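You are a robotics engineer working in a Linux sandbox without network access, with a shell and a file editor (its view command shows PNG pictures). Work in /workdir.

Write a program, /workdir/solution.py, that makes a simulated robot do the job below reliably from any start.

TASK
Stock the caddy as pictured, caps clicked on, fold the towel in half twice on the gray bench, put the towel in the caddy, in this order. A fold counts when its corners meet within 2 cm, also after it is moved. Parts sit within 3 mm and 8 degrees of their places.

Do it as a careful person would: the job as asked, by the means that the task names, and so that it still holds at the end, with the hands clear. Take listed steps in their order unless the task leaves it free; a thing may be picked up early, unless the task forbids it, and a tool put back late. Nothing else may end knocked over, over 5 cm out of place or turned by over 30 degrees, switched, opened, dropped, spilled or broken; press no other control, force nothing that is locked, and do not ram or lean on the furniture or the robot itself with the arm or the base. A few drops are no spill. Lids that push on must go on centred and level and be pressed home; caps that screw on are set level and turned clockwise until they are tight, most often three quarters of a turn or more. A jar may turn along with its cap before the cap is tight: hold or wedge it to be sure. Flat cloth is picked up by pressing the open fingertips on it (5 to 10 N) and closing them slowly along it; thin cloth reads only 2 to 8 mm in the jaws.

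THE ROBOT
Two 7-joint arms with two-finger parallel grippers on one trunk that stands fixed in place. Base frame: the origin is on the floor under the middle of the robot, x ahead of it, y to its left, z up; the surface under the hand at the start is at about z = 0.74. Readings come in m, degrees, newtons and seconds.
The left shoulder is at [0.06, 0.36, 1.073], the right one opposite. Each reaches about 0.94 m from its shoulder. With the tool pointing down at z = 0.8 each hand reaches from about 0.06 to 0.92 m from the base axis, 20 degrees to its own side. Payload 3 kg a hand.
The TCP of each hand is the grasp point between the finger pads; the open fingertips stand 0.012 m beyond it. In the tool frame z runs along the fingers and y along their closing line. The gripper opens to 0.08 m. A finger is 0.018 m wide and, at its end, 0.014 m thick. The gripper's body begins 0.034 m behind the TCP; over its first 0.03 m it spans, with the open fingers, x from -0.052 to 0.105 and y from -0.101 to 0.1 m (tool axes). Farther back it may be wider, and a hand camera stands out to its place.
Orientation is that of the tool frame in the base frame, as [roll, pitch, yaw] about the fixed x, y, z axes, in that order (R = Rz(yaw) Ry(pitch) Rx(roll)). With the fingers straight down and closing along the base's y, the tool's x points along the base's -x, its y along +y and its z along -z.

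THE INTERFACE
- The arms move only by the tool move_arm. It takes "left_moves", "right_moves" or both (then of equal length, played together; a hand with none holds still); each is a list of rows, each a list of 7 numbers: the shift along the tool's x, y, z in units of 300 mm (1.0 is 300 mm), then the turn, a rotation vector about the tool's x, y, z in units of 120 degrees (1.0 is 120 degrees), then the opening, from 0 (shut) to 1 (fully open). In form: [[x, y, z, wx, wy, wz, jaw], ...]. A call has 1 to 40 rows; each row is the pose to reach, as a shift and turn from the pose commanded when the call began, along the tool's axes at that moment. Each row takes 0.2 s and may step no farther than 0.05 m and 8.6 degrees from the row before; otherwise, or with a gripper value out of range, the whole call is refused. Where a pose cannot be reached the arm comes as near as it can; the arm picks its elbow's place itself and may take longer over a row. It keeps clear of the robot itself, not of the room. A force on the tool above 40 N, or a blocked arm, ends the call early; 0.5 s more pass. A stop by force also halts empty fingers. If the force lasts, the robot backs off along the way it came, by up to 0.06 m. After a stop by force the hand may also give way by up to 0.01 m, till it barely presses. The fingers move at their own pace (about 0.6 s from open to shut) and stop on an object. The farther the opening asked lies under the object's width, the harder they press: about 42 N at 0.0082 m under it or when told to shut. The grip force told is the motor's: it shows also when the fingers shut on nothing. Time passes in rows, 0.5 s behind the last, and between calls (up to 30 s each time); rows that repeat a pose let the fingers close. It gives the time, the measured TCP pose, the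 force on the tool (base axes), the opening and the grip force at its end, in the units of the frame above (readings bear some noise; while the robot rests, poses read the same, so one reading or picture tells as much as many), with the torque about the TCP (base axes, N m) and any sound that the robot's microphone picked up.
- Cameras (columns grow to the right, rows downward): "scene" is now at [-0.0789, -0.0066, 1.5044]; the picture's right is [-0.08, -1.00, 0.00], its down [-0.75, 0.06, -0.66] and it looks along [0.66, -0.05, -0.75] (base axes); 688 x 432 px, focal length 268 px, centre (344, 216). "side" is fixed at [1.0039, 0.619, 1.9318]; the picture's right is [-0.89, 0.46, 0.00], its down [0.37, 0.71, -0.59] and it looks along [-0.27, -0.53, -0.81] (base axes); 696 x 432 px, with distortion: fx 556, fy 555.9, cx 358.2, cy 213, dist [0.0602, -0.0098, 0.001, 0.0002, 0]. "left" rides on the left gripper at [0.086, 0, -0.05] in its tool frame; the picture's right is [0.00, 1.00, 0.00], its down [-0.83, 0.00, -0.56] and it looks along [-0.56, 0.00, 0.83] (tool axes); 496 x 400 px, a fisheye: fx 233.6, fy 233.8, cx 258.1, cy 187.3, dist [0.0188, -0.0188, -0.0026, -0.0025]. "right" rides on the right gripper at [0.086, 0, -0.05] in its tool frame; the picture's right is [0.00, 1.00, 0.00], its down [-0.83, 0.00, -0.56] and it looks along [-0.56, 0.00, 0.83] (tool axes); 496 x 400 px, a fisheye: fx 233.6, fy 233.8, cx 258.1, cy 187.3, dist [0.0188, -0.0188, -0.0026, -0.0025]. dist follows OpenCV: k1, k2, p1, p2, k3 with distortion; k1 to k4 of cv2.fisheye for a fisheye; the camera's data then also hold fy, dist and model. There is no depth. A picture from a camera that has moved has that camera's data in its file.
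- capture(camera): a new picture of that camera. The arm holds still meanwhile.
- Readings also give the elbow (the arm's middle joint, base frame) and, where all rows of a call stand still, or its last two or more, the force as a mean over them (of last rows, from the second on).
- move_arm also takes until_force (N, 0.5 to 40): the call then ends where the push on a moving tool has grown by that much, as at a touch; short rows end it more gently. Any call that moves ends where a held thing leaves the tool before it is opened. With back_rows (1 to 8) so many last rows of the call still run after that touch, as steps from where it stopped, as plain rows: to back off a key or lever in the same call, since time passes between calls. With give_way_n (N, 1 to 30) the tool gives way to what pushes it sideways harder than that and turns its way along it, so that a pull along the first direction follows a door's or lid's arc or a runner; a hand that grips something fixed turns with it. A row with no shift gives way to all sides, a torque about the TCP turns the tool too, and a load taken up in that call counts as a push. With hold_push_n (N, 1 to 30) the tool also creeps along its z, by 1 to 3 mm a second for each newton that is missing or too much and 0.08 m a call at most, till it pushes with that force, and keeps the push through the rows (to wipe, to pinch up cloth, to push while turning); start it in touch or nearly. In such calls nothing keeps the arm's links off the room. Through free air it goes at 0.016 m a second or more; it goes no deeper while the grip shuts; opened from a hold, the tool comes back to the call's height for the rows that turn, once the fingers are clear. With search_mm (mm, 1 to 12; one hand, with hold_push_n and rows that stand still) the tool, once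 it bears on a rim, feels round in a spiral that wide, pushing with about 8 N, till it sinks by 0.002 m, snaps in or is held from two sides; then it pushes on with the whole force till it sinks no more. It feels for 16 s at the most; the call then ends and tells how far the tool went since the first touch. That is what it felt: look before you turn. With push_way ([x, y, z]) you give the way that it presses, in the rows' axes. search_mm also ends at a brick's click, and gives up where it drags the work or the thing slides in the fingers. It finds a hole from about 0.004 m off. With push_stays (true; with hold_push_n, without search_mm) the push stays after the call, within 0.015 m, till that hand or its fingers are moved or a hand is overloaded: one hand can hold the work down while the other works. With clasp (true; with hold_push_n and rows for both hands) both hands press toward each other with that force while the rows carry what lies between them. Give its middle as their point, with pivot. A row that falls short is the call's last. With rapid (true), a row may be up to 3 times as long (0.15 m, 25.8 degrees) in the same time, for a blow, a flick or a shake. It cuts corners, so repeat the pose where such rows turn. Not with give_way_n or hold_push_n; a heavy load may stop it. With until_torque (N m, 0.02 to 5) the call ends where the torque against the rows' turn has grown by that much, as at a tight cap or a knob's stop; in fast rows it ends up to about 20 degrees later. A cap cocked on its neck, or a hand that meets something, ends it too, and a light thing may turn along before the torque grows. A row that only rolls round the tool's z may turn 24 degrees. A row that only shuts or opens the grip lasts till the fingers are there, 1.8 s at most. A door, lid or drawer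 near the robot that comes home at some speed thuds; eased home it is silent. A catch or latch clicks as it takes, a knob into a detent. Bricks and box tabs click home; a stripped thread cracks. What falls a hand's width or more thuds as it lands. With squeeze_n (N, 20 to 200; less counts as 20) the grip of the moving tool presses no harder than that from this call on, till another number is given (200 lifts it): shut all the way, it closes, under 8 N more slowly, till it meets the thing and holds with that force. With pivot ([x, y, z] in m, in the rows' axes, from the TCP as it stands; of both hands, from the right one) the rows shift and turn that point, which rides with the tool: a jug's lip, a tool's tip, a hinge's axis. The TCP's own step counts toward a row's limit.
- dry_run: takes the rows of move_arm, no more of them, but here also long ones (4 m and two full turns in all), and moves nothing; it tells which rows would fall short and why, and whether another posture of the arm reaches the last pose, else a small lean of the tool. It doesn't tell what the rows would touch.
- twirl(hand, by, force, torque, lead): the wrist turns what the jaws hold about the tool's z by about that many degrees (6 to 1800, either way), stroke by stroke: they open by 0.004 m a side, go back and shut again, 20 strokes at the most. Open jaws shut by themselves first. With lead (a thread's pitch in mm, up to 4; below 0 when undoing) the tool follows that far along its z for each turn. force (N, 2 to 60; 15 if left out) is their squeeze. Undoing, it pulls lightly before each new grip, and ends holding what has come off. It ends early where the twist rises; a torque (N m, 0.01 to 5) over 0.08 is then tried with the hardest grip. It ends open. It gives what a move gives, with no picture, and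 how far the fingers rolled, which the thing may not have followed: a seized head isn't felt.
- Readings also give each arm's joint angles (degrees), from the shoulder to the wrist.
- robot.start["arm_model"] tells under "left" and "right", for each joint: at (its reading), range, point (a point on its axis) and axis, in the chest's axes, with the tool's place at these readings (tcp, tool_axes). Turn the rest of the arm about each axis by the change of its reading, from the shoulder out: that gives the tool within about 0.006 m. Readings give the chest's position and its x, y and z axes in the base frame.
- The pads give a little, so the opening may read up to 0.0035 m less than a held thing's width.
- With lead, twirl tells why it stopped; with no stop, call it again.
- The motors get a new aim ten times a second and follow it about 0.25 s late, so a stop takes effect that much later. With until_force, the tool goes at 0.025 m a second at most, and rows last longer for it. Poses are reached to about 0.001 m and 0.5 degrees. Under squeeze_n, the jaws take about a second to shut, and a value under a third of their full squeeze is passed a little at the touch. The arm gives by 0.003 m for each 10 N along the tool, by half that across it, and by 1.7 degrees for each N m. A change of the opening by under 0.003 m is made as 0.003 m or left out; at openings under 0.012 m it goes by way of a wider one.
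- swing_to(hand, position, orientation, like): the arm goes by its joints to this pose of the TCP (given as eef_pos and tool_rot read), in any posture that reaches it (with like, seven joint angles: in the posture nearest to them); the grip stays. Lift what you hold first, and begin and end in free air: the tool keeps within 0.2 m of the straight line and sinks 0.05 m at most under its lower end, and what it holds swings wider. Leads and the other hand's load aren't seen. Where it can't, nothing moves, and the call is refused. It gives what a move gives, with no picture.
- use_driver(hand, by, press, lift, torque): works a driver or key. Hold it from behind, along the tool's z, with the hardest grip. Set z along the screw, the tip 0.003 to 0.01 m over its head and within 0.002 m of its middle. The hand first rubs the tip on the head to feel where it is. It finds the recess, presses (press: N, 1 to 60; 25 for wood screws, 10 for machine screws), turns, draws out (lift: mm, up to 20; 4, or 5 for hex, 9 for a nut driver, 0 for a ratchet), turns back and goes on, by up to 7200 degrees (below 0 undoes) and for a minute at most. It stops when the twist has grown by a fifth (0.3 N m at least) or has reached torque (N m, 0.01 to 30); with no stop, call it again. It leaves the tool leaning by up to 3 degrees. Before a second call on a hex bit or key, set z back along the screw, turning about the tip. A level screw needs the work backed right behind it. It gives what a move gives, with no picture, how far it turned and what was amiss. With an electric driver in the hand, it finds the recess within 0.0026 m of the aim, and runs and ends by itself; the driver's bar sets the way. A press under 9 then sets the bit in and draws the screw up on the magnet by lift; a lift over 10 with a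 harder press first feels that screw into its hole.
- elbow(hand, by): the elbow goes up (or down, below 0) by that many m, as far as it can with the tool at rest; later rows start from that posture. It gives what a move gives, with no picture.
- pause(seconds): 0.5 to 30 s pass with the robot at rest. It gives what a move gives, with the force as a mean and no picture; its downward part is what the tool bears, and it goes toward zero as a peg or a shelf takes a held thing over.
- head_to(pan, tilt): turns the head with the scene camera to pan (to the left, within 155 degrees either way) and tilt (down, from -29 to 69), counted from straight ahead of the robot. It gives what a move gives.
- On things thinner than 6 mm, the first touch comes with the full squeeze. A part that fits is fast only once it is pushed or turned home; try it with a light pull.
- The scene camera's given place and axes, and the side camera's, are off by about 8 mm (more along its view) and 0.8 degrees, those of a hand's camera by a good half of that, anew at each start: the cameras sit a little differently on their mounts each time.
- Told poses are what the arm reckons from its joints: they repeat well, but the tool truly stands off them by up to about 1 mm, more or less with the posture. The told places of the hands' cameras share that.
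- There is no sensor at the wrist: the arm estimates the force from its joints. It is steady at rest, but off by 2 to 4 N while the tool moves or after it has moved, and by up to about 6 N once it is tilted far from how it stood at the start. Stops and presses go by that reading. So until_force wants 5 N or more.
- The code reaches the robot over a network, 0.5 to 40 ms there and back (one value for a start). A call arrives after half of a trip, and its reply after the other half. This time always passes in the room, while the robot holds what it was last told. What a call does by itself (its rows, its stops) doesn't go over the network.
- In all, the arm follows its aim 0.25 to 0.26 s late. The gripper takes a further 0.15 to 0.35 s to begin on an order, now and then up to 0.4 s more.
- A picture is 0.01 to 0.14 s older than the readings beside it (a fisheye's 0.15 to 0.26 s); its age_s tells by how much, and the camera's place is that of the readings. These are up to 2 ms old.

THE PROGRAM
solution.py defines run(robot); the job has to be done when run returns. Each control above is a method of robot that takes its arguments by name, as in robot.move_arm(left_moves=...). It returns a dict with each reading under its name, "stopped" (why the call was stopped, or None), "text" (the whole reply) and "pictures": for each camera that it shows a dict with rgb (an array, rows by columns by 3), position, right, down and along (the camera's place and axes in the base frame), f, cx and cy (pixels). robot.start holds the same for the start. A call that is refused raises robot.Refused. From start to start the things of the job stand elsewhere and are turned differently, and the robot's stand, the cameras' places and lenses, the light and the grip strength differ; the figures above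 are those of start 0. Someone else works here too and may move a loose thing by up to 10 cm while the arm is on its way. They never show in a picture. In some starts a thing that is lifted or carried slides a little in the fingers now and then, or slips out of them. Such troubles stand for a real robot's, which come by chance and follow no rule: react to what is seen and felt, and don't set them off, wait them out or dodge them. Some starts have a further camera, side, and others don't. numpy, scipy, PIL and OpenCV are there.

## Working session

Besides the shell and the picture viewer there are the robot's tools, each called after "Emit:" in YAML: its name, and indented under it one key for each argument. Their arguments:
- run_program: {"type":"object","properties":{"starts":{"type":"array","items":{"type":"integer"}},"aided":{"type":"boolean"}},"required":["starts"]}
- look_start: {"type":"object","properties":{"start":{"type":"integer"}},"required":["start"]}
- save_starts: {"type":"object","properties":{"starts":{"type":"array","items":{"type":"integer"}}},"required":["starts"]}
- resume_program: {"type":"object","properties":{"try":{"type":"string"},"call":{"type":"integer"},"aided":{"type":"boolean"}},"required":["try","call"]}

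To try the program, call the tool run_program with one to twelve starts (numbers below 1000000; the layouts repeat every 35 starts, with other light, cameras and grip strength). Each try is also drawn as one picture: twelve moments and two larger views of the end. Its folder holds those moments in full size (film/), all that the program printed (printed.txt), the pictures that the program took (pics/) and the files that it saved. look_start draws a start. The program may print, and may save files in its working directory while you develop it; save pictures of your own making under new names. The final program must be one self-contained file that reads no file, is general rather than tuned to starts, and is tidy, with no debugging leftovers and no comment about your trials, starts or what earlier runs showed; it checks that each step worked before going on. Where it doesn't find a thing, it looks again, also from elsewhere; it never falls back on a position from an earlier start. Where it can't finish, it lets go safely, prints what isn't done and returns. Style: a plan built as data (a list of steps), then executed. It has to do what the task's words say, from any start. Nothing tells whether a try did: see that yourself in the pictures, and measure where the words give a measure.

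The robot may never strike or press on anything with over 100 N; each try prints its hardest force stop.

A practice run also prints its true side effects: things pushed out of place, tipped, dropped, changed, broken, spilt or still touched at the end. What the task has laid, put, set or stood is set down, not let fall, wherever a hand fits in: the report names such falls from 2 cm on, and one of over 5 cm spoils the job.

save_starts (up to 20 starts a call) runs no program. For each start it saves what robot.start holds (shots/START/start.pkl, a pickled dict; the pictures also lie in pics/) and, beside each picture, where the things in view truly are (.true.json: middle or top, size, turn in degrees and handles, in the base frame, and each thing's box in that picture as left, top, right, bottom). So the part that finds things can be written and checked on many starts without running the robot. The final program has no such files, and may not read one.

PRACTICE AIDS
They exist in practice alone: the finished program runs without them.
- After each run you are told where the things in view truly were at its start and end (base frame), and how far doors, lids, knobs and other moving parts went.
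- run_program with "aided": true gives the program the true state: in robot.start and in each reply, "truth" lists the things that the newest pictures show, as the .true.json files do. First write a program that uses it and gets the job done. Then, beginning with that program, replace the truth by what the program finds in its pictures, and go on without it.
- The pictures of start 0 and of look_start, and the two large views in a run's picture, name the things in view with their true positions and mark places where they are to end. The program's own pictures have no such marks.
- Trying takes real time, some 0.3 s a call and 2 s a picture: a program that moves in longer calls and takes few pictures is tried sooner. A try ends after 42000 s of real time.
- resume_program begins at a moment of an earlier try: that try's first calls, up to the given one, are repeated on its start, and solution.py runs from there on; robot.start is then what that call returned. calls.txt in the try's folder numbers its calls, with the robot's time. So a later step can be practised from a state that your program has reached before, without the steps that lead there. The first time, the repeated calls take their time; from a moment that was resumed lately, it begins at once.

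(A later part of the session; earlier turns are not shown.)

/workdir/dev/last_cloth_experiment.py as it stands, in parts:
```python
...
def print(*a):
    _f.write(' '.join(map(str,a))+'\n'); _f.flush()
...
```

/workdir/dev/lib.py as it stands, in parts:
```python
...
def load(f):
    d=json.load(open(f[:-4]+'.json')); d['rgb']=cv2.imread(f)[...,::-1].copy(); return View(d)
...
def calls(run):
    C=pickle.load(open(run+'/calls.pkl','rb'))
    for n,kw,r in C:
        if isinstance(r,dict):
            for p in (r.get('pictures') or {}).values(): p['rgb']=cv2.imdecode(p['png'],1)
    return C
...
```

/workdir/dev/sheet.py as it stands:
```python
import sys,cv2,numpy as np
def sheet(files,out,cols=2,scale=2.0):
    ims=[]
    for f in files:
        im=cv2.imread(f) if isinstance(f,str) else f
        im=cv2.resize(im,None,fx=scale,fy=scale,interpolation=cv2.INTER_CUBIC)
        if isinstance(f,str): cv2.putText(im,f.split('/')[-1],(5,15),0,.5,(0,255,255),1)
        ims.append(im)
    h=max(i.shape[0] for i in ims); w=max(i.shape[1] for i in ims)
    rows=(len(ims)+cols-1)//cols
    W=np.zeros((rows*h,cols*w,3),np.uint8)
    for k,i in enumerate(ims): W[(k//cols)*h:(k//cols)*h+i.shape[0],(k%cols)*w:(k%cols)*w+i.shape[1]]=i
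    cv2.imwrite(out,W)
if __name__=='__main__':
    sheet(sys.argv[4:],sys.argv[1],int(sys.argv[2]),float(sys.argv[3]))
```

```bash
cd /workdir; cat src/b_camera.py src/c_shapes.py
```

```text
# ---------------------------------------------------------------- cameras

CAMERA = np.array([0.086, 0.0, -0.05])

# hue from, hue to, saturation from, saturation to
COLOURS = {"red": (-15, 15, 0.35, 1.1), "orange": (16, 32, 0.38, 1.1), "yellow": (34, 66, 0.47, 1.1),
           "green": (68, 140, 0.17, 1.1), "blue": (195, 235, 0.22, 1.1), "wood": (28, 55, 0.16, 0.5)}
GLOSS = {"yellow": 0.2, "green": 0.2, "black": 1.0}


def lookup(image, pixels):
    """An image's values at any array of pixel places; nothing outside of it."""
    flat = np.reshape(pixels, (-1, 2)).astype(np.float32)
    rows = np.resize(flat, (len(flat) // 512 + 1, 512, 2))
    values = cv2.remap(image, rows, None, cv2.INTER_LINEAR).reshape(-1, *image.shape[2:])[:len(flat)]
    return values.reshape(np.shape(pixels)[:-1] + image.shape[2:])


class View:
    """One white-balanced picture with the place and lens of its camera."""

    def __init__(self, picture, hand=None, tool=None, opening=None):
        self.hand, self.tool, self.opening = hand, tool, opening
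        self.eye = np.array(picture["position"], float)
        u, _, vt = np.linalg.svd(np.array([picture["right"], picture["down"], picture["along"]], float))
        self.axes = u @ vt
        self.focal = np.array([picture["f"], picture.get("fy", picture["f"])])
        self.centre = np.array([picture["cx"], picture["cy"]])
        self.fisheye = picture.get("model") == "fisheye"
        self.dist = np.array(picture["dist"][:4]) if self.fisheye else np.zeros(4)
        rgb = cv2.GaussianBlur(np.asarray(picture["rgb"], np.float32) / 255, (0, 0), 0.6)
        high, low = rgb.max(2), rgb.min(2)
        gray = rgb[(high - low < 0.2 * high) & (low > 0.27) & (high < 0.96)]
        cast = np.median(gray / gray.max(1, keepdims=True), 0) if len(gray) > 100 else np.ones(3, np.float32)
        self.rgb = np.minimum(rgb / cast, 1)
        self.maps = {}

    def corrected(self, mount):
        """The same picture from a camera shifted (m) and turned (rad) along its own axes."""
        view = copy.copy(self)
        view.eye = self.eye + mount[:3] @ self.axes
        view.axes = Rotation.from_rotvec(mount[3:]).as_matrix() @ self.axes
        view.maps = {k: v for k, v in self.maps.items() if k != "clear"}
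        return view

    def without(self, points):
        """The same picture, less the part that the points' hull covers."""
        view = copy.copy(self)
        hull = cv2.convexHull(self.project(points).round().astype(np.int32))
        view.maps = {**self.maps, "clear": cv2.erode(cv2.fillConvexPoly(self.map("clear").copy(), hull, 0), None)}
        return view

    def bend(self, angle):
        a, k = angle * angle, self.dist
        return angle * (1 + a * (k[0] + a * (k[1] + a * (k[2] + a * k[3]))))

    def project(self, points):
        c = (np.asarray(points) - self.eye) @ self.axes.T
        r = np.maximum(np.hypot(c[..., 0], c[..., 1]), 1e-9)
        angle = np.minimum(np.arctan2(r, c[..., 2]), 1.4)
        radius = self.bend(angle) if self.fisheye else np.tan(angle)
        return c[..., :2] * (radius / r)[..., None] * self.focal + self.centre

    def rays(self, pixels):
        d = (np.asarray(pixels, float) - self.centre) / self.focal
        r = np.maximum(norm(d), 1e-9)
        angle = np.arctan(r)
        if self.fisheye:
            table = np.linspace(0, 1.4, 400)
            angle = np.interp(r, self.bend(table), table)
        return np.concatenate([d * (np.sin(angle) / r)[..., None], np.cos(angle)[..., None]], -1) @ self.axes

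    def on_plane(self, pixels, z):
        d = self.rays(pixels)
        return self.eye + d * ((z - self.eye[2]) / np.minimum(d[..., 2], -1e-3))[..., None]

    def sample(self, name, points):
        return lookup(self.map(name), self.project(points))

    def map(self, name):
        """How well each pixel fits a colour's name, from 0 to 1."""
        if name not in self.maps:
            self.maps[name] = (self.uncovered() if name == "clear" else self.likeness(name)).astype(np.float32)
        return self.maps[name]

    def likeness(self, name):
        hue, saturation, value = cv2.split(cv2.cvtColor(self.rgb, cv2.COLOR_RGB2HSV))
        if name == "light":
            return value
        if name == "shade":
            return np.sqrt(self.rgb)
        if name == "pale":
            return np.log(self.rgb[..., 2] + 0.05)
        if name in ("black", "white"):
            around = cv2.morphologyEx(cv2.blur(value, (3, 3)), cv2.MORPH_CLOSE, np.ones((61, 61), np.uint8))
            share = value / (cv2.blur(around, (15, 15)) + 0.01)
            if name == "white":
                return ramp(share, 0.6, 1.0) * ramp(saturation, 0.3, 0.2)
            return ramp(share, 0.85, 0.45) * ramp(saturation * (value + 0.1), 0.17, 0.11)
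        first, last, low, high = COLOURS[name]
        off = abs(wrap(hue - (first + last) / 2)) - (last - first) / 2
        return (ramp(off, 2, -2) * ramp(saturation, low - 0.06, low + 0.06) * ramp(saturation, high + 0.05, high - 0.05)
                * ramp(value, 0.06, 0.14))

    def uncovered(self):
        """1 where neither the gripper nor the lens's rim is in the picture."""
        clear = np.zeros(self.rgb.shape[:2], np.uint8)
        if self.hand is None:
            return clear + 1
        cv2.circle(clear, tuple(self.centre.astype(int).tolist()), 238, 1, -1)
        half = self.opening / 2
        links = [[(half - 0.0005, 0.009), (half + 0.015, 0.009), (half + 0.015, -0.01), (half - 0.0005, -0.01)],
                 [(half + 0.008, -0.008), (half + 0.016, -0.008), (half + 0.027, -0.024), (half + 0.027, -0.04),
                  (half + 0.01, -0.04)]]
        solids = [[(x, s * y, z) for x in (-0.0095, 0.0095) for y, z in link] for link in links for s in (-1, 1)]
        solids += [[(x, y + dy, -0.0335) for x in (-0.1, 0.0) for dy in (0, 0.02)] + [(0.02, y + dy, z)
                   for dy in (0, 0.02) for z in (-0.036, -0.1)] for y in np.arange(-0.14, 0.14, 0.02)]
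        for solid in solids:
            corners = self.project(apply(self.tool, solid)).round().astype(np.int32)
            cv2.fillConvexPoly(clear, cv2.convexHull(corners), 0)
        return cv2.erode(clear, np.ones((3, 3), np.uint8), borderValue=0)

    def edges(self, colour, pixels, normals, reach, covered=False):
        """How far out along each normal the colour ends (with None, any colour), and how sure that is."""
        steps = np.arange(-reach - 2, reach + 2.01, 0.5)
        lines = pixels[:, None] + normals[:, None] * steps[:, None]
        rgb = lookup(self.rgb, lines)
        jump = norm(rgb[:, 6:-2] - rgb[:, 2:-6])
        fall = np.ones_like(jump)
        if colour:
            own = lookup(self.map(colour), lines)
            fall = np.clip(own[:, :-8] - own[:, 8:], GLOSS.get(colour, 0), 1)
        if not covered:
            clear = lookup(self.map("clear"), lines) > 0.9
            fall = fall * clear[:, :-8] * clear[:, 8:]
        steps = steps[4:-4]
        best = np.argmax(np.sqrt(jump) * fall * (1 - 0.4 * (steps / reach) ** 2), 1)
        each = np.arange(len(pixels))
        near = abs(steps - steps[best, None]) <= 1.5
        peak = (jump * near).max(1, keepdims=True)
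        share = np.maximum(jump - 0.7 * peak, 0) * near + 1e-9 * near
        return share @ steps / share.sum(1), ramp(peak[:, 0], 0.02, 0.08) * ramp(fall[each, best], 0.05, 0.4)

    def outline(self, colour, least=400):
        """Pixels and outward normals along the free rim of the colour's largest patch."""
        mask = cv2.morphologyEx((self.map(colour) > 0.5).astype(np.uint8), cv2.MORPH_OPEN, np.ones((3, 3), np.uint8))
        rims = [r for r in cv2.findContours(mask, cv2.RETR_EXTERNAL, cv2.CHAIN_APPROX_NONE)[0]
                if cv2.contourArea(r) > least]
        if not rims:
            return np.zeros((0, 2)), np.zeros((0, 2))
        rim = ndimage.gaussian_filter1d(max(rims, key=cv2.contourArea)[:, 0].astype(float), 2, 0, mode="wrap")
        along = unit(np.roll(rim, -2, 0) - np.roll(rim, 2, 0) + 1e-9)
        normals = along[:, ::-1] * [-1, 1]
        offset, sure = self.edges(colour, rim, normals, 3)
        free = (sure > 0.5) & (lookup(self.map("clear"), rim + 5 * normals) > 0.9)
        return (rim + normals * offset[:, None])[free], normals[free]


# ---------------------------------------------------------------- the hand cameras' mounts

# Edges of the open finger pads in the tool frame, and the ways that lead off the pads.
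PAD_EDGES = np.array([(0.009, s * y, z) for s in (-1, 1) for y, z in
                      [(0.0494, z) for z in np.linspace(-0.005, 0.005, 9)] +
                      [(y, 0.008) for y in np.linspace(0.0425, 0.047, 6)]])
PAD_WAYS = np.array([way for s in (-1, 1) for way in [s * Y] * 9 + [Z] * 6])


def calibrate(views):
    """The error of a hand camera's mount, from its own open fingers and the flat towel's rim in several views."""
    fingers = views[0].corrected(np.zeros(6))
    fingers.rgb = np.mean([v.rgb / v.rgb.mean() / 2 for v in views], 0)
    fingers.maps = {"pad": -np.log(fingers.rgb.mean(2) + 0.02)}
    pads, ways = apply(fingers.tool, PAD_EDGES), PAD_WAYS @ fingers.tool[:3, :3].T
    shifts = np.mgrid[-12:12.1, -12:12.1, -25:25.1].reshape(3, -1).T / 1000
    seen = pads - (shifts @ fingers.axes)[:, None]
    contrast = np.clip(fingers.sample("pad", seen - 0.001 * ways) - fingers.sample("pad", seen + 0.001 * ways), -1, 0.8)
    mount = np.r_[shifts[np.argmax(contrast.sum(1))], 0, 0, 0]
    rims = [(v, *v.outline("orange")) for v in views]
    rims = [rim for rim in rims if len(rim[1]) > 50]

    def on_bench(mount, out=0.0):
        return [v.corrected(mount).on_plane(px + out * n, BENCH + 0.002)[:, :2] for v, px, n in rims]

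    for limit in (0.012, 0.005, 0.003):
        view = fingers.corrected(mount)
        pixels = view.project(pads)
        normals = unit(view.project(pads + 0.001 * ways) - pixels)
        offset, sure = view.edges("pad", pixels, normals, 4, covered=True)
        marks = pixels + normals * offset[:, None]
        places = on_bench(mount)
        across = [unit(ndimage.gaussian_filter1d(p, 3, 0, order=1)[:, ::-1] + 1e-12) * [1, -1] for p in places]
        scales = [abs(np.sum((q - p) * a, 1)) for p, q, a in zip(places, on_bench(mount, 1.0), across)]
        pairs = []
        for i, j in itertools.permutations(range(len(rims)), 2):
            gap, k = spatial.cKDTree(places[j]).query(places[i])
            alike = np.nonzero((gap < limit) & (np.sum(across[i] * across[j][k], 1) > 0.9))[0][::3]
            pairs.append((i, j, alike, k[alike]))

        def errors(mount):
            now = on_bench(mount)
            rim = [np.sum((now[i][a] - now[j][b]) * across[j][b], 1) / np.hypot(scales[i][a], scales[j][b])
                   for i, j, a, b in pairs]
            own = np.sum((fingers.corrected(mount).project(pads) - marks) * normals, 1) * sure
            return np.concatenate(rim + [np.tile(own, 20), mount / 0.01])

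        mount = optimize.least_squares(errors, mount, loss="soft_l1", f_scale=0.5, x_scale=0.001).x
    return mount


# ---------------------------------------------------------------- shapes

def subdivided(line, step):
    line = np.asarray(line, float)
    return np.vstack([np.linspace(a, b, int(np.ceil(norm(b - a) / step)), endpoint=False)
                      for a, b in zip(line, line[1:])] + [line[-1]])


def circle(diameter, sides=32):
    return np.array([heading(a)[:2] for a in np.linspace(0, 360, sides + 1)]) * diameter / 2


def rectangle(x, y):
    return np.array([(1, -1), (1, 1), (-1, 1), (-1, -1), (1, -1)]) * [x / 2, y / 2]


class Shape:
    """Short pieces of edge, each with the normals of the faces that meet there, and a cloud of surface points."""

    def __init__(self, starts, ends, first, second, outward, cloud):
        self.middles, self.pieces = (starts + ends) / 2, ends - starts
        self.first, self.second, self.outward, self.cloud = first, second, outward, cloud
        self.creases = np.zeros(len(starts), bool)

    def hollowed(self, diameter, z):
        """Adds the mouth of a hollow in the lower end, and makes the sharp edges count within the outline, too."""
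        ring = np.insert(circle(diameter, 24), 2, z, 1)
        middles, below = (ring[1:] + ring[:-1]) / 2, np.tile(-Z, (24, 1))
        self.creases = np.r_[np.sum(self.first * self.second, 1) < 0.5, np.ones(24, bool)]
        self.middles, self.pieces = np.vstack([self.middles, middles]), np.vstack([self.pieces, np.diff(ring, axis=0)])
        self.first, self.second = np.vstack([self.first, below]), np.vstack([self.second, below])
        self.outward = np.vstack([self.outward, middles * (1, 1, 0)])
        return self

    def rim(self, place, eye, creases=True):
        """Middles, pieces and outward directions of the edges that show from the eye."""
        sight = unit(apply(inverse(place), eye) - self.middles)
        first, second = np.sum(self.first * sight, 1), np.sum(self.second * sight, 1)
        on = (first * second < 0) | (self.creases & creases & (np.minimum(first, second) > 0.15))
        out = unit(np.cross(self.pieces[on], sight[on]))
        out *= np.sign(np.sum(out * self.outward[on], 1))[:, None]
        return apply(place, self.middles[on]), self.pieces[on] @ place[:3, :3].T, out @ place[:3, :3].T


def solid(section, profile, step):
    """A closed section, scaled along z by a profile of (scale, z) from the bottom to the top."""
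    size = norm(section).max()
    profile = subdivided(np.array([(0, profile[0][1]), *profile, (0, profile[-1][1])]) * [size, 1], step)
    section = subdivided(section, step)[:-1] / size
    grid = np.concatenate(np.broadcast_arrays(profile[:, None, :1] * section, profile[:, None, 1:]), 2)[..., :3]
    beside = np.roll(grid, -1, 1)
    faces = unit(np.cross(beside[1:] - grid[:-1], grid[1:] - beside[:-1]))
    starts, ends, first, second = (np.vstack([a.reshape(-1, 3), b.reshape(-1, 3)]) for a, b in (
        (beside[1:-1], grid[:-1]), (grid[1:-1], grid[1:]), (faces[:-1], np.roll(faces, 1, 1)), (faces[1:], faces)))
    convex = np.sum(np.cross(first, second) * unit(ends - starts), 1) > 0.01
    points = grid.reshape(-1, 3)
    cloud = points[np.unique(np.round(points / step), axis=0, return_index=True)[1]]
    return Shape(*(a[convex] for a in (starts, ends, first, second, first + second)), cloud)


def plate(loops, z, step, cloud):
    """The edges of a level face; it lies to the left of each loop."""
    lines = [np.insert(subdivided(loop, step), 2, z, 1) for loop in loops]
    starts, ends = np.vstack([line[:-1] for line in lines]), np.vstack([line[1:] for line in lines])
    up = np.tile(Z, (len(starts), 1))
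    return Shape(starts, ends, up, -up, np.cross(ends - starts, Z), cloud)


def turned(rot, first, last, step):
    return [turn(Z, yaw) @ rot for yaw in np.arange(first, last, step)]


@dataclasses.dataclass(eq=False)
class Kind:
    """A sort of thing: its shape about its middle, how it can rest, the search's step and the fit that counts."""
    name: str
    shape: Shape
    rests: list
    step: float
    sure: float

    def lift(self, rot):
        return -(self.shape.cloud @ rot[2]).min()


UPRIGHT = np.eye(3)
BOARD_TOP = BENCH + 0.012
POCKETS = {"yellow": (-0.1225, 0.0885), "green": (-0.1225, 0.03), "red": (-0.1225, -0.03), "blue": (-0.1225, -0.0885)}
POCKET_DEPTH = 0.018
BAY, BAY_SIZE = np.array([0.029, 0.0, -0.006]), np.array([0.236, 0.224])

BOTTLE = Kind("bottle", solid(circle(0.036), [(0.95, -0.0435), (1, -0.0425), (1, 0.0225), (0.5, 0.0325), (0.5, 0.0435)],
                              0.005), [UPRIGHT] + turned(turn(Y, 90), 0, 360, 15), 0.004, 0.33)
BLOCK = Kind("block", solid(rectangle(0.0396, 0.0246), [(1, -0.0298), (1, 0.0298)], 0.004),
             [r for rot in (UPRIGHT, turn(X, 90), turn(Y, 90)) for r in turned(rot, 0, 180, 15)], 0.004, 0.55)
CAP = Kind("cap", solid(circle(0.026, 24), [(1, -0.008), (1, 0.008)], 0.004).hollowed(0.0185, -0.008),
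           [UPRIGHT] + turned(turn(Y, 90), 0, 180, 20) + turned(turn(Y, 35), 0, 360, 40), 0.003, 0.55)
BOARD = Kind("board", plate([rectangle(0.24, 0.16)], 0.006, 0.01,
                            solid(rectangle(0.24, 0.16), [(1, -0.006), (1, 0.006)], 0.006).cloud),
             turned(UPRIGHT, -90, 90, 6), 0.01, 0.45)
TUB = Kind("tub", solid(rectangle(0.218, 0.138), [(0.93, -0.03), (1, 0.03)], 0.01), turned(UPRIGHT, -90, 90, 10), 0.012, 0.35)
TOWEL = Kind("towel", plate([rectangle(0.342, 0.342)], 0.001, 0.01,
                            solid(rectangle(0.342, 0.342), [(1, -0.001), (1, 0.001)], 0.03).cloud),
             turned(UPRIGHT, -44, 45, 4), 0.01, 0.5)
CADDY = Kind("caddy", plate([rectangle(0.31, 0.24)] + [
    (circle(0.038) if colour in ("yellow", "green") else rectangle(0.0268, 0.0419))[::-1] + at
    for colour, at in POCKETS.items()], 0.012, 0.004,
    solid(rectangle(0.31, 0.24), [(1, -0.012), (1, 0.012)], 0.01).cloud), turned(UPRIGHT, -30, 31, 4), 0.006, 0.6)


# ---------------------------------------------------------------- fitting shapes to pictures

def refine(shape, colour, views, guess, slack, axes=UPRIGHT, reaches=(5, 3, 2)):
    """The place that lays the shape's outline on the colour's edges, and the share of the outline that fits.

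    slack tells how far the guess may be off along (m) and about (degrees) the given axes."""
    prior = np.kron(np.eye(2), axes.T) / (np.array(slack) * np.repeat([1, np.pi / 180], 3))[:, None]
    place = guess
    for reach in reaches:
        rows, offsets, sures, lengths = [], [], [], []
        for view in views:
            points, pieces, outs = shape.rim(place, view.eye)
            pixels = view.project(points)
            along, across = view.project(points + pieces) - pixels, view.project(points + 0.001 * outs) - pixels
            normals = unit(along[:, ::-1] * [-1, 1] + 1e-9)
            gain = np.sum(normals * across, 1)[:, None]
            normals *= np.sign(gain)
            offset, sure = view.edges(colour, pixels, normals, reach)
            rows.append(np.hstack([outs, np.cross(points - place[:3, 3], outs)]) * abs(gain) / 0.001)
            offsets.append(offset)
            sures.append(sure)
            lengths.append(norm(along) * (lookup(view.map("clear"), pixels + 2 * normals) > 0.9))
        rows, offsets, sures, lengths = map(np.concatenate, (rows, offsets, sures, lengths))
        moved = np.r_[place[:3, 3] - guess[:3, 3], Rotation.from_matrix(place[:3, :3] @ guess[:3, :3].T).as_rotvec()]
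        change = np.zeros(6)
        for scale in (0.6 * reach, 0.4 * reach, 0.25 * reach, 0.25 * reach):
            weighted = rows.T * (lengths * sures / (1 + ((offsets - rows @ change) / scale) ** 2))
            change = np.linalg.solve(weighted @ rows + prior.T @ prior, weighted @ offsets - prior.T @ prior @ moved)
        place = pose(place[:3, 3] + change[:3], Rotation.from_rotvec(change[3:]).as_matrix() @ place[:3, :3])
    fitting = sures * ramp(abs(offsets - rows @ change), 1.5, 0.5)
    return place, fitting @ lengths / (lengths.sum() + 10)


def contrast(shape, colour, views, place, shifts, width):
    """For each shift of the place: how much more of the colour lies just inside the outline than outside.

    With no colour: how much of the shape's edges shows at all."""
    total, count = 0, 1e-9
    for view in views:
        points, pieces, outs = shape.rim(place, view.eye, creases=not colour)
        sparse = slice(None, None, len(points) // 60 + 1)
        points, lengths, outs = points[sparse] + shifts[:, None], norm(pieces[sparse]), outs[sparse] * width
        inner, outer = view.project(points - outs), view.project(points + outs)
        clear = lookup(view.map("clear"), outer) * lengths / lengths.sum()
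        step = lookup(view.map(colour or "shade"), inner) - lookup(view.map(colour or "shade"), outer)
        total = total + np.sum((step if colour else ramp(norm(step), 0.02, 0.16)) * clear, 1)
        count = count + clear.sum(1)
    return total / (count + 0.5)


def hunt(kind, colour, views, near, span=0.016):
    """The best fit of a thing at rest within the span of a place."""
    def best_shift(place, colour, step, span, heights):
        line = np.arange(-span, span + 1e-6, step)
        shifts = np.array(list(itertools.product(line, line, heights)))
        scores = contrast(kind.shape, colour, views, place, shifts, 0.75 * step)
        return scores.max(), shifted(place, shifts[scores.argmax()])

    loose = kind in (BOTTLE, BLOCK, CAP)
    heights = (0.001, BOARD_TOP - BENCH) if loose else (0,)
    guesses = [best_shift(pose(at_height(near, BENCH + kind.lift(rot)), rot), colour, kind.step, span, heights)
               for rot in kind.rests]
    slack = (0.01, 0.01, 0.002, 6, 6, 20) if loose else (0.02, 0.02, 1e-4, 0.05, 0.05, 10)
    reaches = (5, 3, 2, 2) if loose else (9, 5, 3, 2)
    if kind is CAP:
        reaches = (3, 2, 2)
        guesses = [best_shift(pose(at_height(guess[:3, 3], BENCH + CAP.lift(guess[:3, :3])), guess[:3, :3] @ turn(X, flip)),
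                              None, 0.0015, 0.006, heights) for _, guess in guesses for flip in (0, 180)]
    guesses.sort(key=lambda guess: -guess[0])
    fits = [refine(kind.shape, colour, views, guess, slack, reaches=reaches) for _, guess in guesses[:4]]
    return max(fits, key=lambda fit: fit[1] - 0.05 * (kind is CAP and abs(wrap(tilt_of(fit[0]), 90)) > 12))


def in_fingers(shape, view, guess):
    """The place of a held thing, which may have slid and turned between the pads, and the share of it that fits."""
    grip = inverse(view.tool)
    points, pieces, outs = shape.rim(guess, view.eye)
    pairs = np.array([apply(grip, points + side * 0.0006 * outs) for side in (-1, 1)])
    slides = np.mgrid[-0.014:0.0141:0.001, 0:1, -0.008:0.0181:0.001].reshape(3, -1).T
    swings = np.arange(-30, 31, 2.5)
    shade, scores = view.map("shade"), []
    for swing in swings:
        pixels = view.project(apply(view.tool, (pairs @ turn(Y, swing).T)[:, None] + slides[:, None]))
        weights = lookup(view.map("clear"), pixels[1]) * norm(pieces) / norm(pieces).sum()
        found = np.sum(ramp(norm(lookup(shade, pixels[0]) - lookup(shade, pixels[1])), 0.02, 0.12) * weights, 1)
        scores.append(found / (weights.sum(1) + 0.1) - 4 * norm(slides) - abs(swing) / 400)
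    swing, slide = np.unravel_index(np.argmax(scores), np.shape(scores))
    place = view.tool @ pose(slides[slide], turn(Y, swings[swing])) @ grip @ guess
    return refine(shape, None, [view], place, (0.001, 0.0003, 0.001, 0.5, 1.5, 0.5), view.tool[:3, :3], (3, 2))


def blobs(colour, views, low, high, size, count=4):
    """Places between two corners where the views agree on a patch of the colour of about that size."""
    grid = np.mgrid[low[0]:high[0]:0.004, low[1]:high[1]:0.004, 0:1].reshape(3, -1).T
    shape = (len(np.arange(low[0], high[0], 0.004)), -1)
    votes = []
    for z in BENCH + np.array([0.01, 0.022] if colour == "black" else [0.015, 0.04, 0.07]):
        clear = np.array([v.sample("clear", grid + z * Z) for v in views])
        seen = np.array([v.sample(colour, grid + z * Z) for v in views]) * clear
        vote = (seen.sum(0) / (clear.sum(0) + 0.7)).reshape(shape) ** 2
        votes.append(ndimage.gaussian_filter(vote, size / 0.016) - ndimage.gaussian_filter(vote, size / 0.006))
    votes = np.max(votes, 0)
    peaks = np.flatnonzero((votes == ndimage.maximum_filter(votes, 9)) & (votes > 0.01))
    return grid[peaks[np.argsort(-votes.flat[peaks])][:count]]


def hollow_end_down(place, views):
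    """The cap's place with its z toward the closed end, and how plainly the views show which end that is."""
    ring = np.insert(circle(2, 16), 2, 0, 1)
    evidence = 0.0
    for view, end in itertools.product(views, (-1, 1)):
        facing = end * place[:3, 2] @ unit(view.eye - place[:3, 3])
        inner = apply(place, np.vstack([ring * r for r in (0.003, 0.0055, 0.0075)]) + end * 0.008 * Z)
        outer = apply(place, ring * 0.0112 + end * 0.008 * Z)
        shown = min(view.sample("clear", outer).min(), 1 - max(view.sample(c, inner).mean() for c in COLOURS) * 4)
        share = np.percentile(view.sample("light", inner), 12) / (np.percentile(view.sample("light", outer), 35) + 0.01)
        evidence += end * ramp(facing, 0.2, 0.5) * max(shown, 0) * np.clip((share - 0.75) / 0.15, -1, 1)
    return (place if evidence >= 0 else place @ spun(X, 180)), abs(evidence)


def label_forward(place, colour, views):
    """The bottle's place with its x through the middle of the label, and by how many degrees that may be off."""
    angles = np.arange(-180, 180)
    ring = np.insert(circle(0.036, 360)[:-1], 2, 0, 1) * [-1, -1, 1]
    votes = np.zeros(360)
    for view in views:
        bare, printed = ([apply(place, ring + z * Z) for z in zs] for zs in ((-0.022, 0.02), (-0.01, 0.01)))
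        facing = np.sum(unit(view.eye - printed[1]) * (unit(ring) @ place[:3, :3].T), 1)
        sight = ramp(facing, 0.1, 0.5) * view.sample("clear", bare + printed).min(0) / norm(view.eye - place[:3, 3])
        paler = view.sample("pale", printed).mean(0) - view.sample("pale", bare).mean(0)
        shown = view.sample(colour, apply(place, ring * 0.85 + 0.0255 * Z))
        half = max(0.14, np.max(paler * (sight * shown > 0)) / 2.5)
        votes += sight * shown * np.clip(2 * (paler / half - 1), -1, 1)
    scores = (abs(wrap(angles[:, None] - angles)) <= 90) @ votes
    likely = angles[scores >= scores.max() - 8]
    middle = bearing(np.mean([heading(a) for a in likely], 0))
    return place @ spun(Z, middle), abs(wrap(likely - middle)).max()
```

```bash
cd /workdir; cat dev/lib.py | head -60; cat dev/t_strip.py; cat dev/t_plan.py | head -40; python - <<'E'
import pickle,numpy as np
np.set_printoptions(precision=3,suppress=True,linewidth=200)
C=pickle.load(open('runs/049_start22/calls.pkl','rb'))
m=C[0][2]['arm_model']['right']; print(m['range']); print(np.array(m['point']))
for i in (39,44,45,46): print(C[i][2]['right_joint angles'],C[i][2]['right_elbow'],C[i][2]['left_joint angles'])
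print(C[45][2]['text'][-900:])
E
```

```text
import sys,json,glob,pickle,os,time
sys.path.insert(0,'/workdir/dev')
exec(compile(''.join(open(f).read() for f in sorted(glob.glob('/workdir/src/*.py'))),'/workdir/dev/all.py','exec'))
open('/workdir/dev/all.py','w').write(''.join(open(f).read() for f in sorted(glob.glob('/workdir/src/*.py'))))
from sheet import sheet
np.set_printoptions(precision=4,suppress=True,linewidth=200)
def mm(v): return np.round(np.array(v)*1000,1).tolist()
def load(f):
    d=json.load(open(f[:-4]+'.json')); d['rgb']=cv2.imread(f)[...,::-1].copy(); return View(d)
def top(v,c,u,z,half=(.2,.2),res=.001):
    "rectified: picture up = u"
    e=np.cross(u,Z); a=np.arange(half[0],-half[0],-res); b=np.arange(-half[1],half[1],res)
    P=at_height(c,z)+a[:,None,None]*u+b[None,:,None]*e
    return v.sample(P)[...,::-1].copy()
def runs(*tags): return [r for t in tags for r in sorted(glob.glob('/workdir/runs/%s*'%t),key=lambda r:int(r.split('start')[-1]))]
def calls(run):
    C=pickle.load(open(run+'/calls.pkl','rb'))
    for n,kw,r in C:
        if isinstance(r,dict):
            for p in (r.get('pictures') or {}).values(): p['rgb']=cv2.imdecode(p['png'],1)
    return C
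def views(run):
    "all hand views of a run (with .no, .truth) and the calls"
    C=calls(run); out=[]; last=C[0][2]
    for i,(n,kw,r) in enumerate(C):
        if not isinstance(r,dict): continue
        if 'left_eef_pos' in r: last=r
        if n=='capture' and kw['camera'] in HANDS:
            h=kw['camera']
            T=pose(last[h+'_eef_pos'],Rotation.from_euler('xyz',last[h+'_tool_rot'],degrees=True).as_matrix())
            v=View(r['pictures'][h],h,T,last[h+'_gripper_width']); v.no=i; v.truth=r.get('truth'); out.append(v)
    return out,C
def truths(C):
    seen={}
    for n,kw,r in C:
        if isinstance(r,dict):
            for t in r.get('truth') or []:
                if 'centre' in t: seen.setdefault((t['name'],tuple(np.round(t['centre'],2)) if 'cap' in t['name'] else 0),t)
    return list(seen.values())
def draw(v,fits,scale=2):
    im=cv2.resize((v.rgb[...,::-1]*255).astype(np.uint8),None,fx=scale,fy=scale,interpolation=cv2.INTER_CUBIC)
    for shape,T in fits:
        p,d,o=shape.rim(T,v.eye)
        for a,b in zip(v.project(p-d/2),v.project(p+d/2)): cv2.line(im,tuple((((a+.5)*scale-.5)*8).astype(int).tolist()),tuple((((b+.5)*scale-.5)*8).astype(int).tolist()),(255,0,255),1,cv2.LINE_AA,3)
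    return im
NAMES={'polish bottle':(BOTTLE,'yellow'),'cleaner bottle':(BOTTLE,'green'),'red buffing block':(BLOCK,'red'),'blue buffing block':(BLOCK,'blue'),'black bottle cap':(CAP,'black')}
def loose_cases():
    cases=pickle.load(open('/workdir/dev/loose.pkl','rb'))
    for c in cases:
        V=[]
        for d in c['V']: v=View.__new__(View); v.__dict__.update(d); v.rgb=v.rgb.astype(np.float32); V.append(v)
        c['V']=V
    return cases
def cap_cases(kind):
    for i,c in enumerate(pickle.load(open('/workdir/dev/caps.pkl','rb'))):
        if c['kind']!=kind: continue
        V=[]
        for d in c['V']: v=View.__new__(View); v.__dict__.update(d); v.maps={}; v.rgb=cv2.imdecode(d['rgb'],1).astype(np.float32)/255; V.append(v)
        c['V']=V; c['i']=i; yield c
def cap_true(t): return pose(t['centre'],turn(Z,t['yaw']-90)@turn(Y,t['tilt']))
exec(open('/workdir/dev/t_plan.py').read())
def stocked(s):
    r=R(); r.start=pickle.load(open(f'/workdir/shots/{s}/start.pkl','rb')); j=Folder(r); S=j.scene=layout(s)
    for g in S.goods:
        if g.kind is not CAP: g.place=j.seat_of(g,None)
    S.goods[2].place=j.seat_of(S.goods[2],S.goods[0]); S.goods[3].place=j.seat_of(S.goods[3],S.goods[1]); return j
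for s in(22,32,8,13,33,12,1,17,21,25,19,2,20,7,3,0,29):
    j=stocked(s); t=time.time(); m,u=j.strip_place(); k=j.dbg['k']
    print(s,j.scene.middle[:2].round(2),mm((m-j.scene.middle)[:2]),round(bearing(u)),'cost %.2f'%j.dbg['c'],[(h[0],j.dbg[h][0][k].round().astype(int).tolist(),round(j.dbg[h][1][k]*1000)) for h in HANDS],'%.1fs'%(time.time()-t))
exec(open('/workdir/dev/lib.py').read())
def layout(s):
    seen={}; d=pickle.load(open(f'/workdir/shots/{s}/start.pkl','rb'))
    for f in sorted(glob.glob(f'/workdir/shots/{s}/pics/*.true.json')):
        for t in json.load(open(f))['things']:
            if 'centre' in t: seen[(t['name'],tuple(t['centre']))]=t
    T=list(seen.values()); S=Scene({h:Arm(d,h) for h in HANDS}); one=lambda n:[t for t in T if t['name']==n]
    t=one('towel')[0]; S.towel.place=pose(t['centre'],UPRIGHT); S.middle=at_height(t['centre'],BENCH)
    S.caddy.place=pose(one('caddy')[0]['centre'],UPRIGHT)
    t=one('care goods board')[0]; S.board.place=pose(t['centre'],turn(Z,t['yaw']+90))
    for t in one('towel tub'): S.tub.place=pose(t['centre'],turn(Z,t['yaw']+90))
    L=one('polish bottle')+one('cleaner bottle')+one('black bottle cap')+one('red buffing block')+one('blue buffing block')
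    for g,t in zip(S.goods,L):
        c=np.array(t['centre']); rot=turn(Z,t['yaw']-90*(g.kind is BOTTLE))
        if g.kind is CAP: rot=turn(Z,t['yaw']-90)@turn(Y,t['tilt'])
        elif t['tilt']>45 and g.kind is BOTTLE:
            a=t['yaw']-90; a+=180*(heading(a)@(c-S.board.place[:3,3])<0); rot=turn(Z,a)@turn(Y,90)
        elif t['tilt']>45: rot=turn(Z,t['yaw'])@(turn(X,90) if c[2]<.757 else turn(Y,90))
        g.place=pose(c,rot)
    return S
[[-164.0, 164.0], [-99.0, 99.0], [-164.0, 164.0], [6.0, 174.0], [-164.0, 164.0], [-33.0, 179.0], [-209.0, 119.0]]
[[ 0.06  -0.36   0.   ]
 [ 0.06  -0.36   0.   ]
 [-0.024 -0.323  0.302]
 [ 0.05  -0.352  0.326]
 [ 0.365 -0.48   0.131]
 [ 0.365 -0.48   0.131]
 [ 0.447 -0.514  0.024]]
[6.3, 13.1, -10.3, 154.1, 9.2, 13.2, -102.4] [0.2121, -0.3579, 1.362] [63.8, 38.4, -13.5, 107.0, 14.2, 36.1, -49.0]
[6.4, -10.9, -13.2, 153.9, -3.9, 36.8, -92.8] [0.0809, -0.377, 1.3979] [64.9, 24.9, -15.8, 106.7, 8.9, 49.7, -45.4]
[-58.3, -97.6, 90.4, 173.5, 89.7, 72.5, -87.2] [-0.0351, -0.05, 1.0311] [49.7, 49.3, 0.9, 74.0, 3.5, 30.6, -98.7]
[-57.2, -98.7, 91.5, 173.6, 89.8, 73.0, -84.9] [-0.04, -0.0531, 1.0231] [46.8, 54.0, 5.5, 67.4, 4.4, 31.4, -106.9]
rque: [0.22, -0.03, 0.07]
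left_gripper_width: 0.0027
left_gripper_force: 5.9
left_joint angles: [49.7, 49.3, 0.9, 74.0, 3.5, 30.6, -98.7]
left_elbow: [0.249, 0.135, 1.2161]
right_eef_pos: [0.366, -0.4326, 0.9286]
right_tool_rot: [-154.9, -0.4, -144.5]
right_force: [0.1, -0.7, -0.3]
right_wrist_torque: [0.05, -0.06, 0.02]
right_gripper_width: 0.0022
right_gripper_force: 28.1
right_joint angles: [-58.3, -97.6, 90.4, 173.5, 89.7, 72.5, -87.2]
right_elbow: [-0.0351, -0.05, 1.0311]
right hand out of reach, approached as far as the arm can: row 12 (row 12: joint 2, 4 at its end (1 is at the shoulder); short by 0.004 m and 2.0 degrees)
left joints allow a turn about the tool's z of: [130.0, -10.0]
right joints allow a turn about the tool's z of: [200.0, -120.0]
chest position: [0.0, -0.0, 1.073]
chest axes: [[1.0, 0.0, 0.0001], [0.0, 1.0, 0.0], [-0.0001, 0.0, 1.0]]
head pan, tilt: [-13.9, 56.9]
```

```bash
cd /workdir; cat dev/pics.py; ls runs/049_start21 | head; python - <<'E'
import pickle
C=pickle.load(open('runs/049_start21/calls.pkl','rb'))
print([(i,kw['camera']) for i,(n,kw,r) in enumerate(C) if n=='capture' and i>45])
E
grep -v '^ *#' dev/xcloth.py | wc; grep -n "^def \|^class " dev/xcloth.py; ls dev
```

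```text
import sys,pickle,glob,cv2
sys.path.insert(0,'/workdir/dev')
from sheet import sheet
cols,scale=int(sys.argv[1]),float(sys.argv[2]); ims=[]
for a in sys.argv[3:]:
    tag,st,nos=a.split('/'); run=glob.glob('/workdir/runs/%s*start%s'%(tag,st))[0]; C=pickle.load(open(run+'/calls.pkl','rb'))
    if '-' in nos: lo,hi=map(int,nos.split('-')); N=[i for i in range(lo,min(hi+1,len(C))) if C[i][0]=='capture']
    else: N=map(int,nos.split(','))
    for i in N:
        for p in C[i][2]['pictures'].values():
            im=cv2.imdecode(p['png'],1)[...,::-1].copy(); cv2.putText(im,'%s#%d'%(st,i),(3,14),0,.5,(0,255,255),1); ims.append(im)
sheet(ims,'/workdir/dev/a.png',cols,scale)
calls.pkl
calls.txt
film
film.png
log.txt
pics
printed.txt
solution.py
[(52, 'right'), (55, 'right'), (71, 'right'), (74, 'right'), (77, 'right'), (85, 'right'), (88, 'right'), (97, 'right'), (100, 'right'), (108, 'right'), (111, 'right')]
    645    2097   41878
3:def unit(v): v=np.array(v,float); return v/np.linalg.norm(v)
4:def at(p,z): return np.array([p[0],p[1],z])
5:def facing(y):
9:def mm(v): return np.round(np.array(v)*1000).astype(int).tolist()
10:def gaps(b,tag):
17:def touch(b,h,z=.742):
20:def close(b,H,F,n,shift=None):
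27:def lay(b,H,way,travel,end_z,tilt,n=12,flat=.04,step=.025):
36:def letgo(b,H,way,Rs,fw=.03,jaw=1):
40:def fold1(b,w=.045,F=6,iy=.05,tilt=15,zend=.775,travel=.24,bias=0,fw=.03,xs=.10,mix=0):
54:def fold2(b,C,w=.08,dx=0,F=10,n=14,bias=0,tilt=15,zend=.78,travel=.24,fw=.03,pics=True):
67:def start_no():
70:def lean(axis,a): return Rot.from_rotvec(np.array(axis)*a,degrees=True).as_matrix()
71:def fold2b(b,C,w=.048,F=16,n=14,bias=0,tilt=15,zend=.778,travel=.24,fw=.03,a=12,i0=.022,i1=.025,far='right',ys=.16):
93:def edge_pinch(b,h,E,out,R,reach=.041,w=.056,F=10,n=14,tip=1.5,z0=.768):
105:def fold2c(b,C,reach=.041,w=.056,F=10,tip=1.5,k=.7,tilt=20,zend=.772,short=.04,dx=0):
118:def hd(a): return np.array([np.cos(np.radians(a)),np.sin(np.radians(a)),0])
119:def cam(d): return Rz(np.degrees(np.arctan2(-d[1],-d[0])))@DOWN
120:def rel(C,c,u,e): return [mm([(p-c)@u,(p-c)@e]) for p in C]
121:def gaps2(b,tag,u,e,c=None):
127:def fold1r(b,th=-45,off=(-.02,.02),w=.045,F=6,iy=.05,t0=20,tilt=15,zend=.775,d0=-.13,d1=.08,fw=.03,side=0,sp=1):
147:def fold2d(b,C,reach=.041,w=.056,F=10,tip=2,k=.7,tilt=10,zend=.772,short=.04,a=17,i0=.022,i1=.022,W=.163,rj=1,back=0):
175:def fold2m(b,C,w=.05,F=20,n=14,a=17,i0=.02,i1=.025,W=.163,t0=10,tilt=15,zend=.778,d0=-.12,d1=.09,fw=.03,bias=0,stage=0):
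204:def fold2z(b,C,mode='z',reach=.041,w=.056,F=10,tip=2,k=.7,tilt=15,zend=.775,short=.04,a=17,i0=.035,i1=.015,W=.163,rj=.6,fw=.02,lat=0,iron=0):
237:def push_pinch(b,H,out,w,F,n=11,end=.003,lag=1):
248:def fold2e(b,C,reach=.041,w=.056,F=10,tip=2,k=.7,tilt=10,zend=.772,short=.042,a=17,i0=.02,i1=.018,W=.163,rj=.5,lat=0,iron=.764,pics=True):
274:def transfer(b,C,u,e,along=.08,reach=.041,w=.056,F=10,tip=2,zc=.79,zend=.775,tilt=10,fw=.025):
289:def shut(b,H,w,F,n=10,to=0):
297:def fold2h(b,C,mode='edge',reach=.041,w=.056,F=10,tip=3,roll=32,a=15,ws=.045,Fs=10,sp=.158,t0=10,tilt=10,zend=.78,d0=-.10,d1=.11,fw=.03,pull=0,i0=.018,F1=3,F2=18):
333:def fold2v(b,C,w=.05,F=12,a=2,i0=.02,i1=.022,W=.163,t0=10,tilt=15,zend=.778,d0=-.13,d1=.07,fw=.03,bias=0,zh=.935,pics=True):
363:def transfer2(b,C,u,e,along=.08,reach=.041,w=.056,F=10,tip=8,zc=.80,zend=.775,tilt=10,fw=.025):
378:def peek(b,h,p,d,dist=.12,z=.80,back=True):
383:def fold2w(b,C,w=.08,F=12,a=2,i0=.02,i1=.022,W=.163,t0=10,tilt=15,zend=.778,d0=-.14,fw=.07,bias=0,zh=.915,sq=200,n=12,extra=0):
411:def topviews(b,C,u,e):
416:def fold2f(b,C,u,rR=.0485,rL=.058,w=.058,F=10,tip=3,k=.7,tilt=10,zend=.772,short=.042,aL=22,aR=0,i0=.02,i1=.02,W=.163,rj=.75,lat=.004,iron=.763,sq=200,pk=True,stroke=.095,ironL=.778,strokeL=.08):
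446:def bay_of(b): return np.array([t for t in b.r.start['truth'] if t['name']=='caddy' and 'centre' in t][0]['centre'])+[.029,0,0]
447:def slide(b,C,u,e,F=6):
453:def transfer3(b,C,u,e,along=.08,reach=.046,w=.058,F=10,tip=8,zc=.795,zend=.775,tilt=10,fw=.07,end=.004):
466:def orange(rgb):
468:def extent(b,h,u,e,z=.748):
471:def slide2(b,C,u,e,un,dy=.27,F=6):
478:def transfer4(b,C,u,e,dx=0,reach=.046,w=.058,F=10,tip=8,zc=.795,zend=.775,tilt=10,end=.004,sym=False,dy=.27):
492:def fold2s(b,C,u,rR=.0485,w=.058,F=10,tip=3,k=.7,tilt=10,zend=.772,short=.042,i0=.08,rj=.75,lat=.004,iron=.761,stroke=.095,skew=.08):
512:def fold2g(b,C,u,rR=.0485,rL=.058,w=.058,F=10,tip=3,k=.7,tilt=10,zend=.772,short=.042,aL=22,aR=0,i0=.02,i1=.02,W=.163,rj=.75,lat=.004,zs=.778,stroke=.06,iron=0,one=False,skew=.08,pic=False):
541:def press(b,p,R,F=10,jaw=0,n=4,drag=None):
545:def crease(b,C,u,e):
549:def g(b,tag,u,e):
553:def note(t): REC.setdefault('l',[]).append(t)
554:def widths(b,H): note('w'+','.join('%.1f'%(b.last[h+'_gripper_width']*1000) for h in H))
555:def fold2k(b,C,u,rR=.0485,rL=.056,w=.058,F=10,tip=3,k=.7,tilt=10,zend=.772,short=.046,aL=16,i0=.022,i1=.042,W=.163,lat=.004,zR=.764,zL=.774,stroke=.075,wo=.05,sq=200):
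583:def transfer5(b,C,u,e,dx=0,reach=.046,w=.058,F=10,tip=8,zc=.795,zend=.775,tilt=10,end=.004,sym=False,dy=.27,wo=.04):
597:def transfer6(b,C,u,e,closed=False,d=.026,F=5,zc=.80,zend=.775,dy=.26,wo=.06,sq=200,curve=.04,tilt=15):
619:def transfer7(b,C,u,e,closed=False,d=.004,dx=0,w=.05,F=8,zc=.795,zend=.772,dy=.24,wo=.06,tilt=15):
640:def run(robot):
a.png
all.py
b.png
bot.pkl
brief.sh
caps.pkl
explore_base.py
last_cloth_experiment.py
lastruns.sh
lib.py
listing.py
listing2.py
logs.sh
loose.pkl
mk.sh
mk2.sh
mkcaps.py
mkcaps2.py
mounts.pkl
mounts2.pkl
pics.py
sheet.py
spy.py
stock.sh
t_bot.py
t_bot2.py
t_cal.py
t_cal2.py
t_cal3.py
t_cal4.py
t_cap.py
t_capz.py
t_fit.py
t_hand.py
t_ho.py
t_ho2.py
t_kin.py
t_label.py
t_lay.py
t_map.py
t_plan.py
t_plan2.py
t_scan.py
t_side.py
t_strip.py
t_survey.py
tr.py
xbase.py
xcloth.py
xcore.py
xres.py
xshow.py
xtop.py
xzoom.py
```

```bash
cd /workdir; python dev/pics.py 4 0.9 049/21/52,55,71,74,108,111 049/3/71,74
```

```text
(no output)
```

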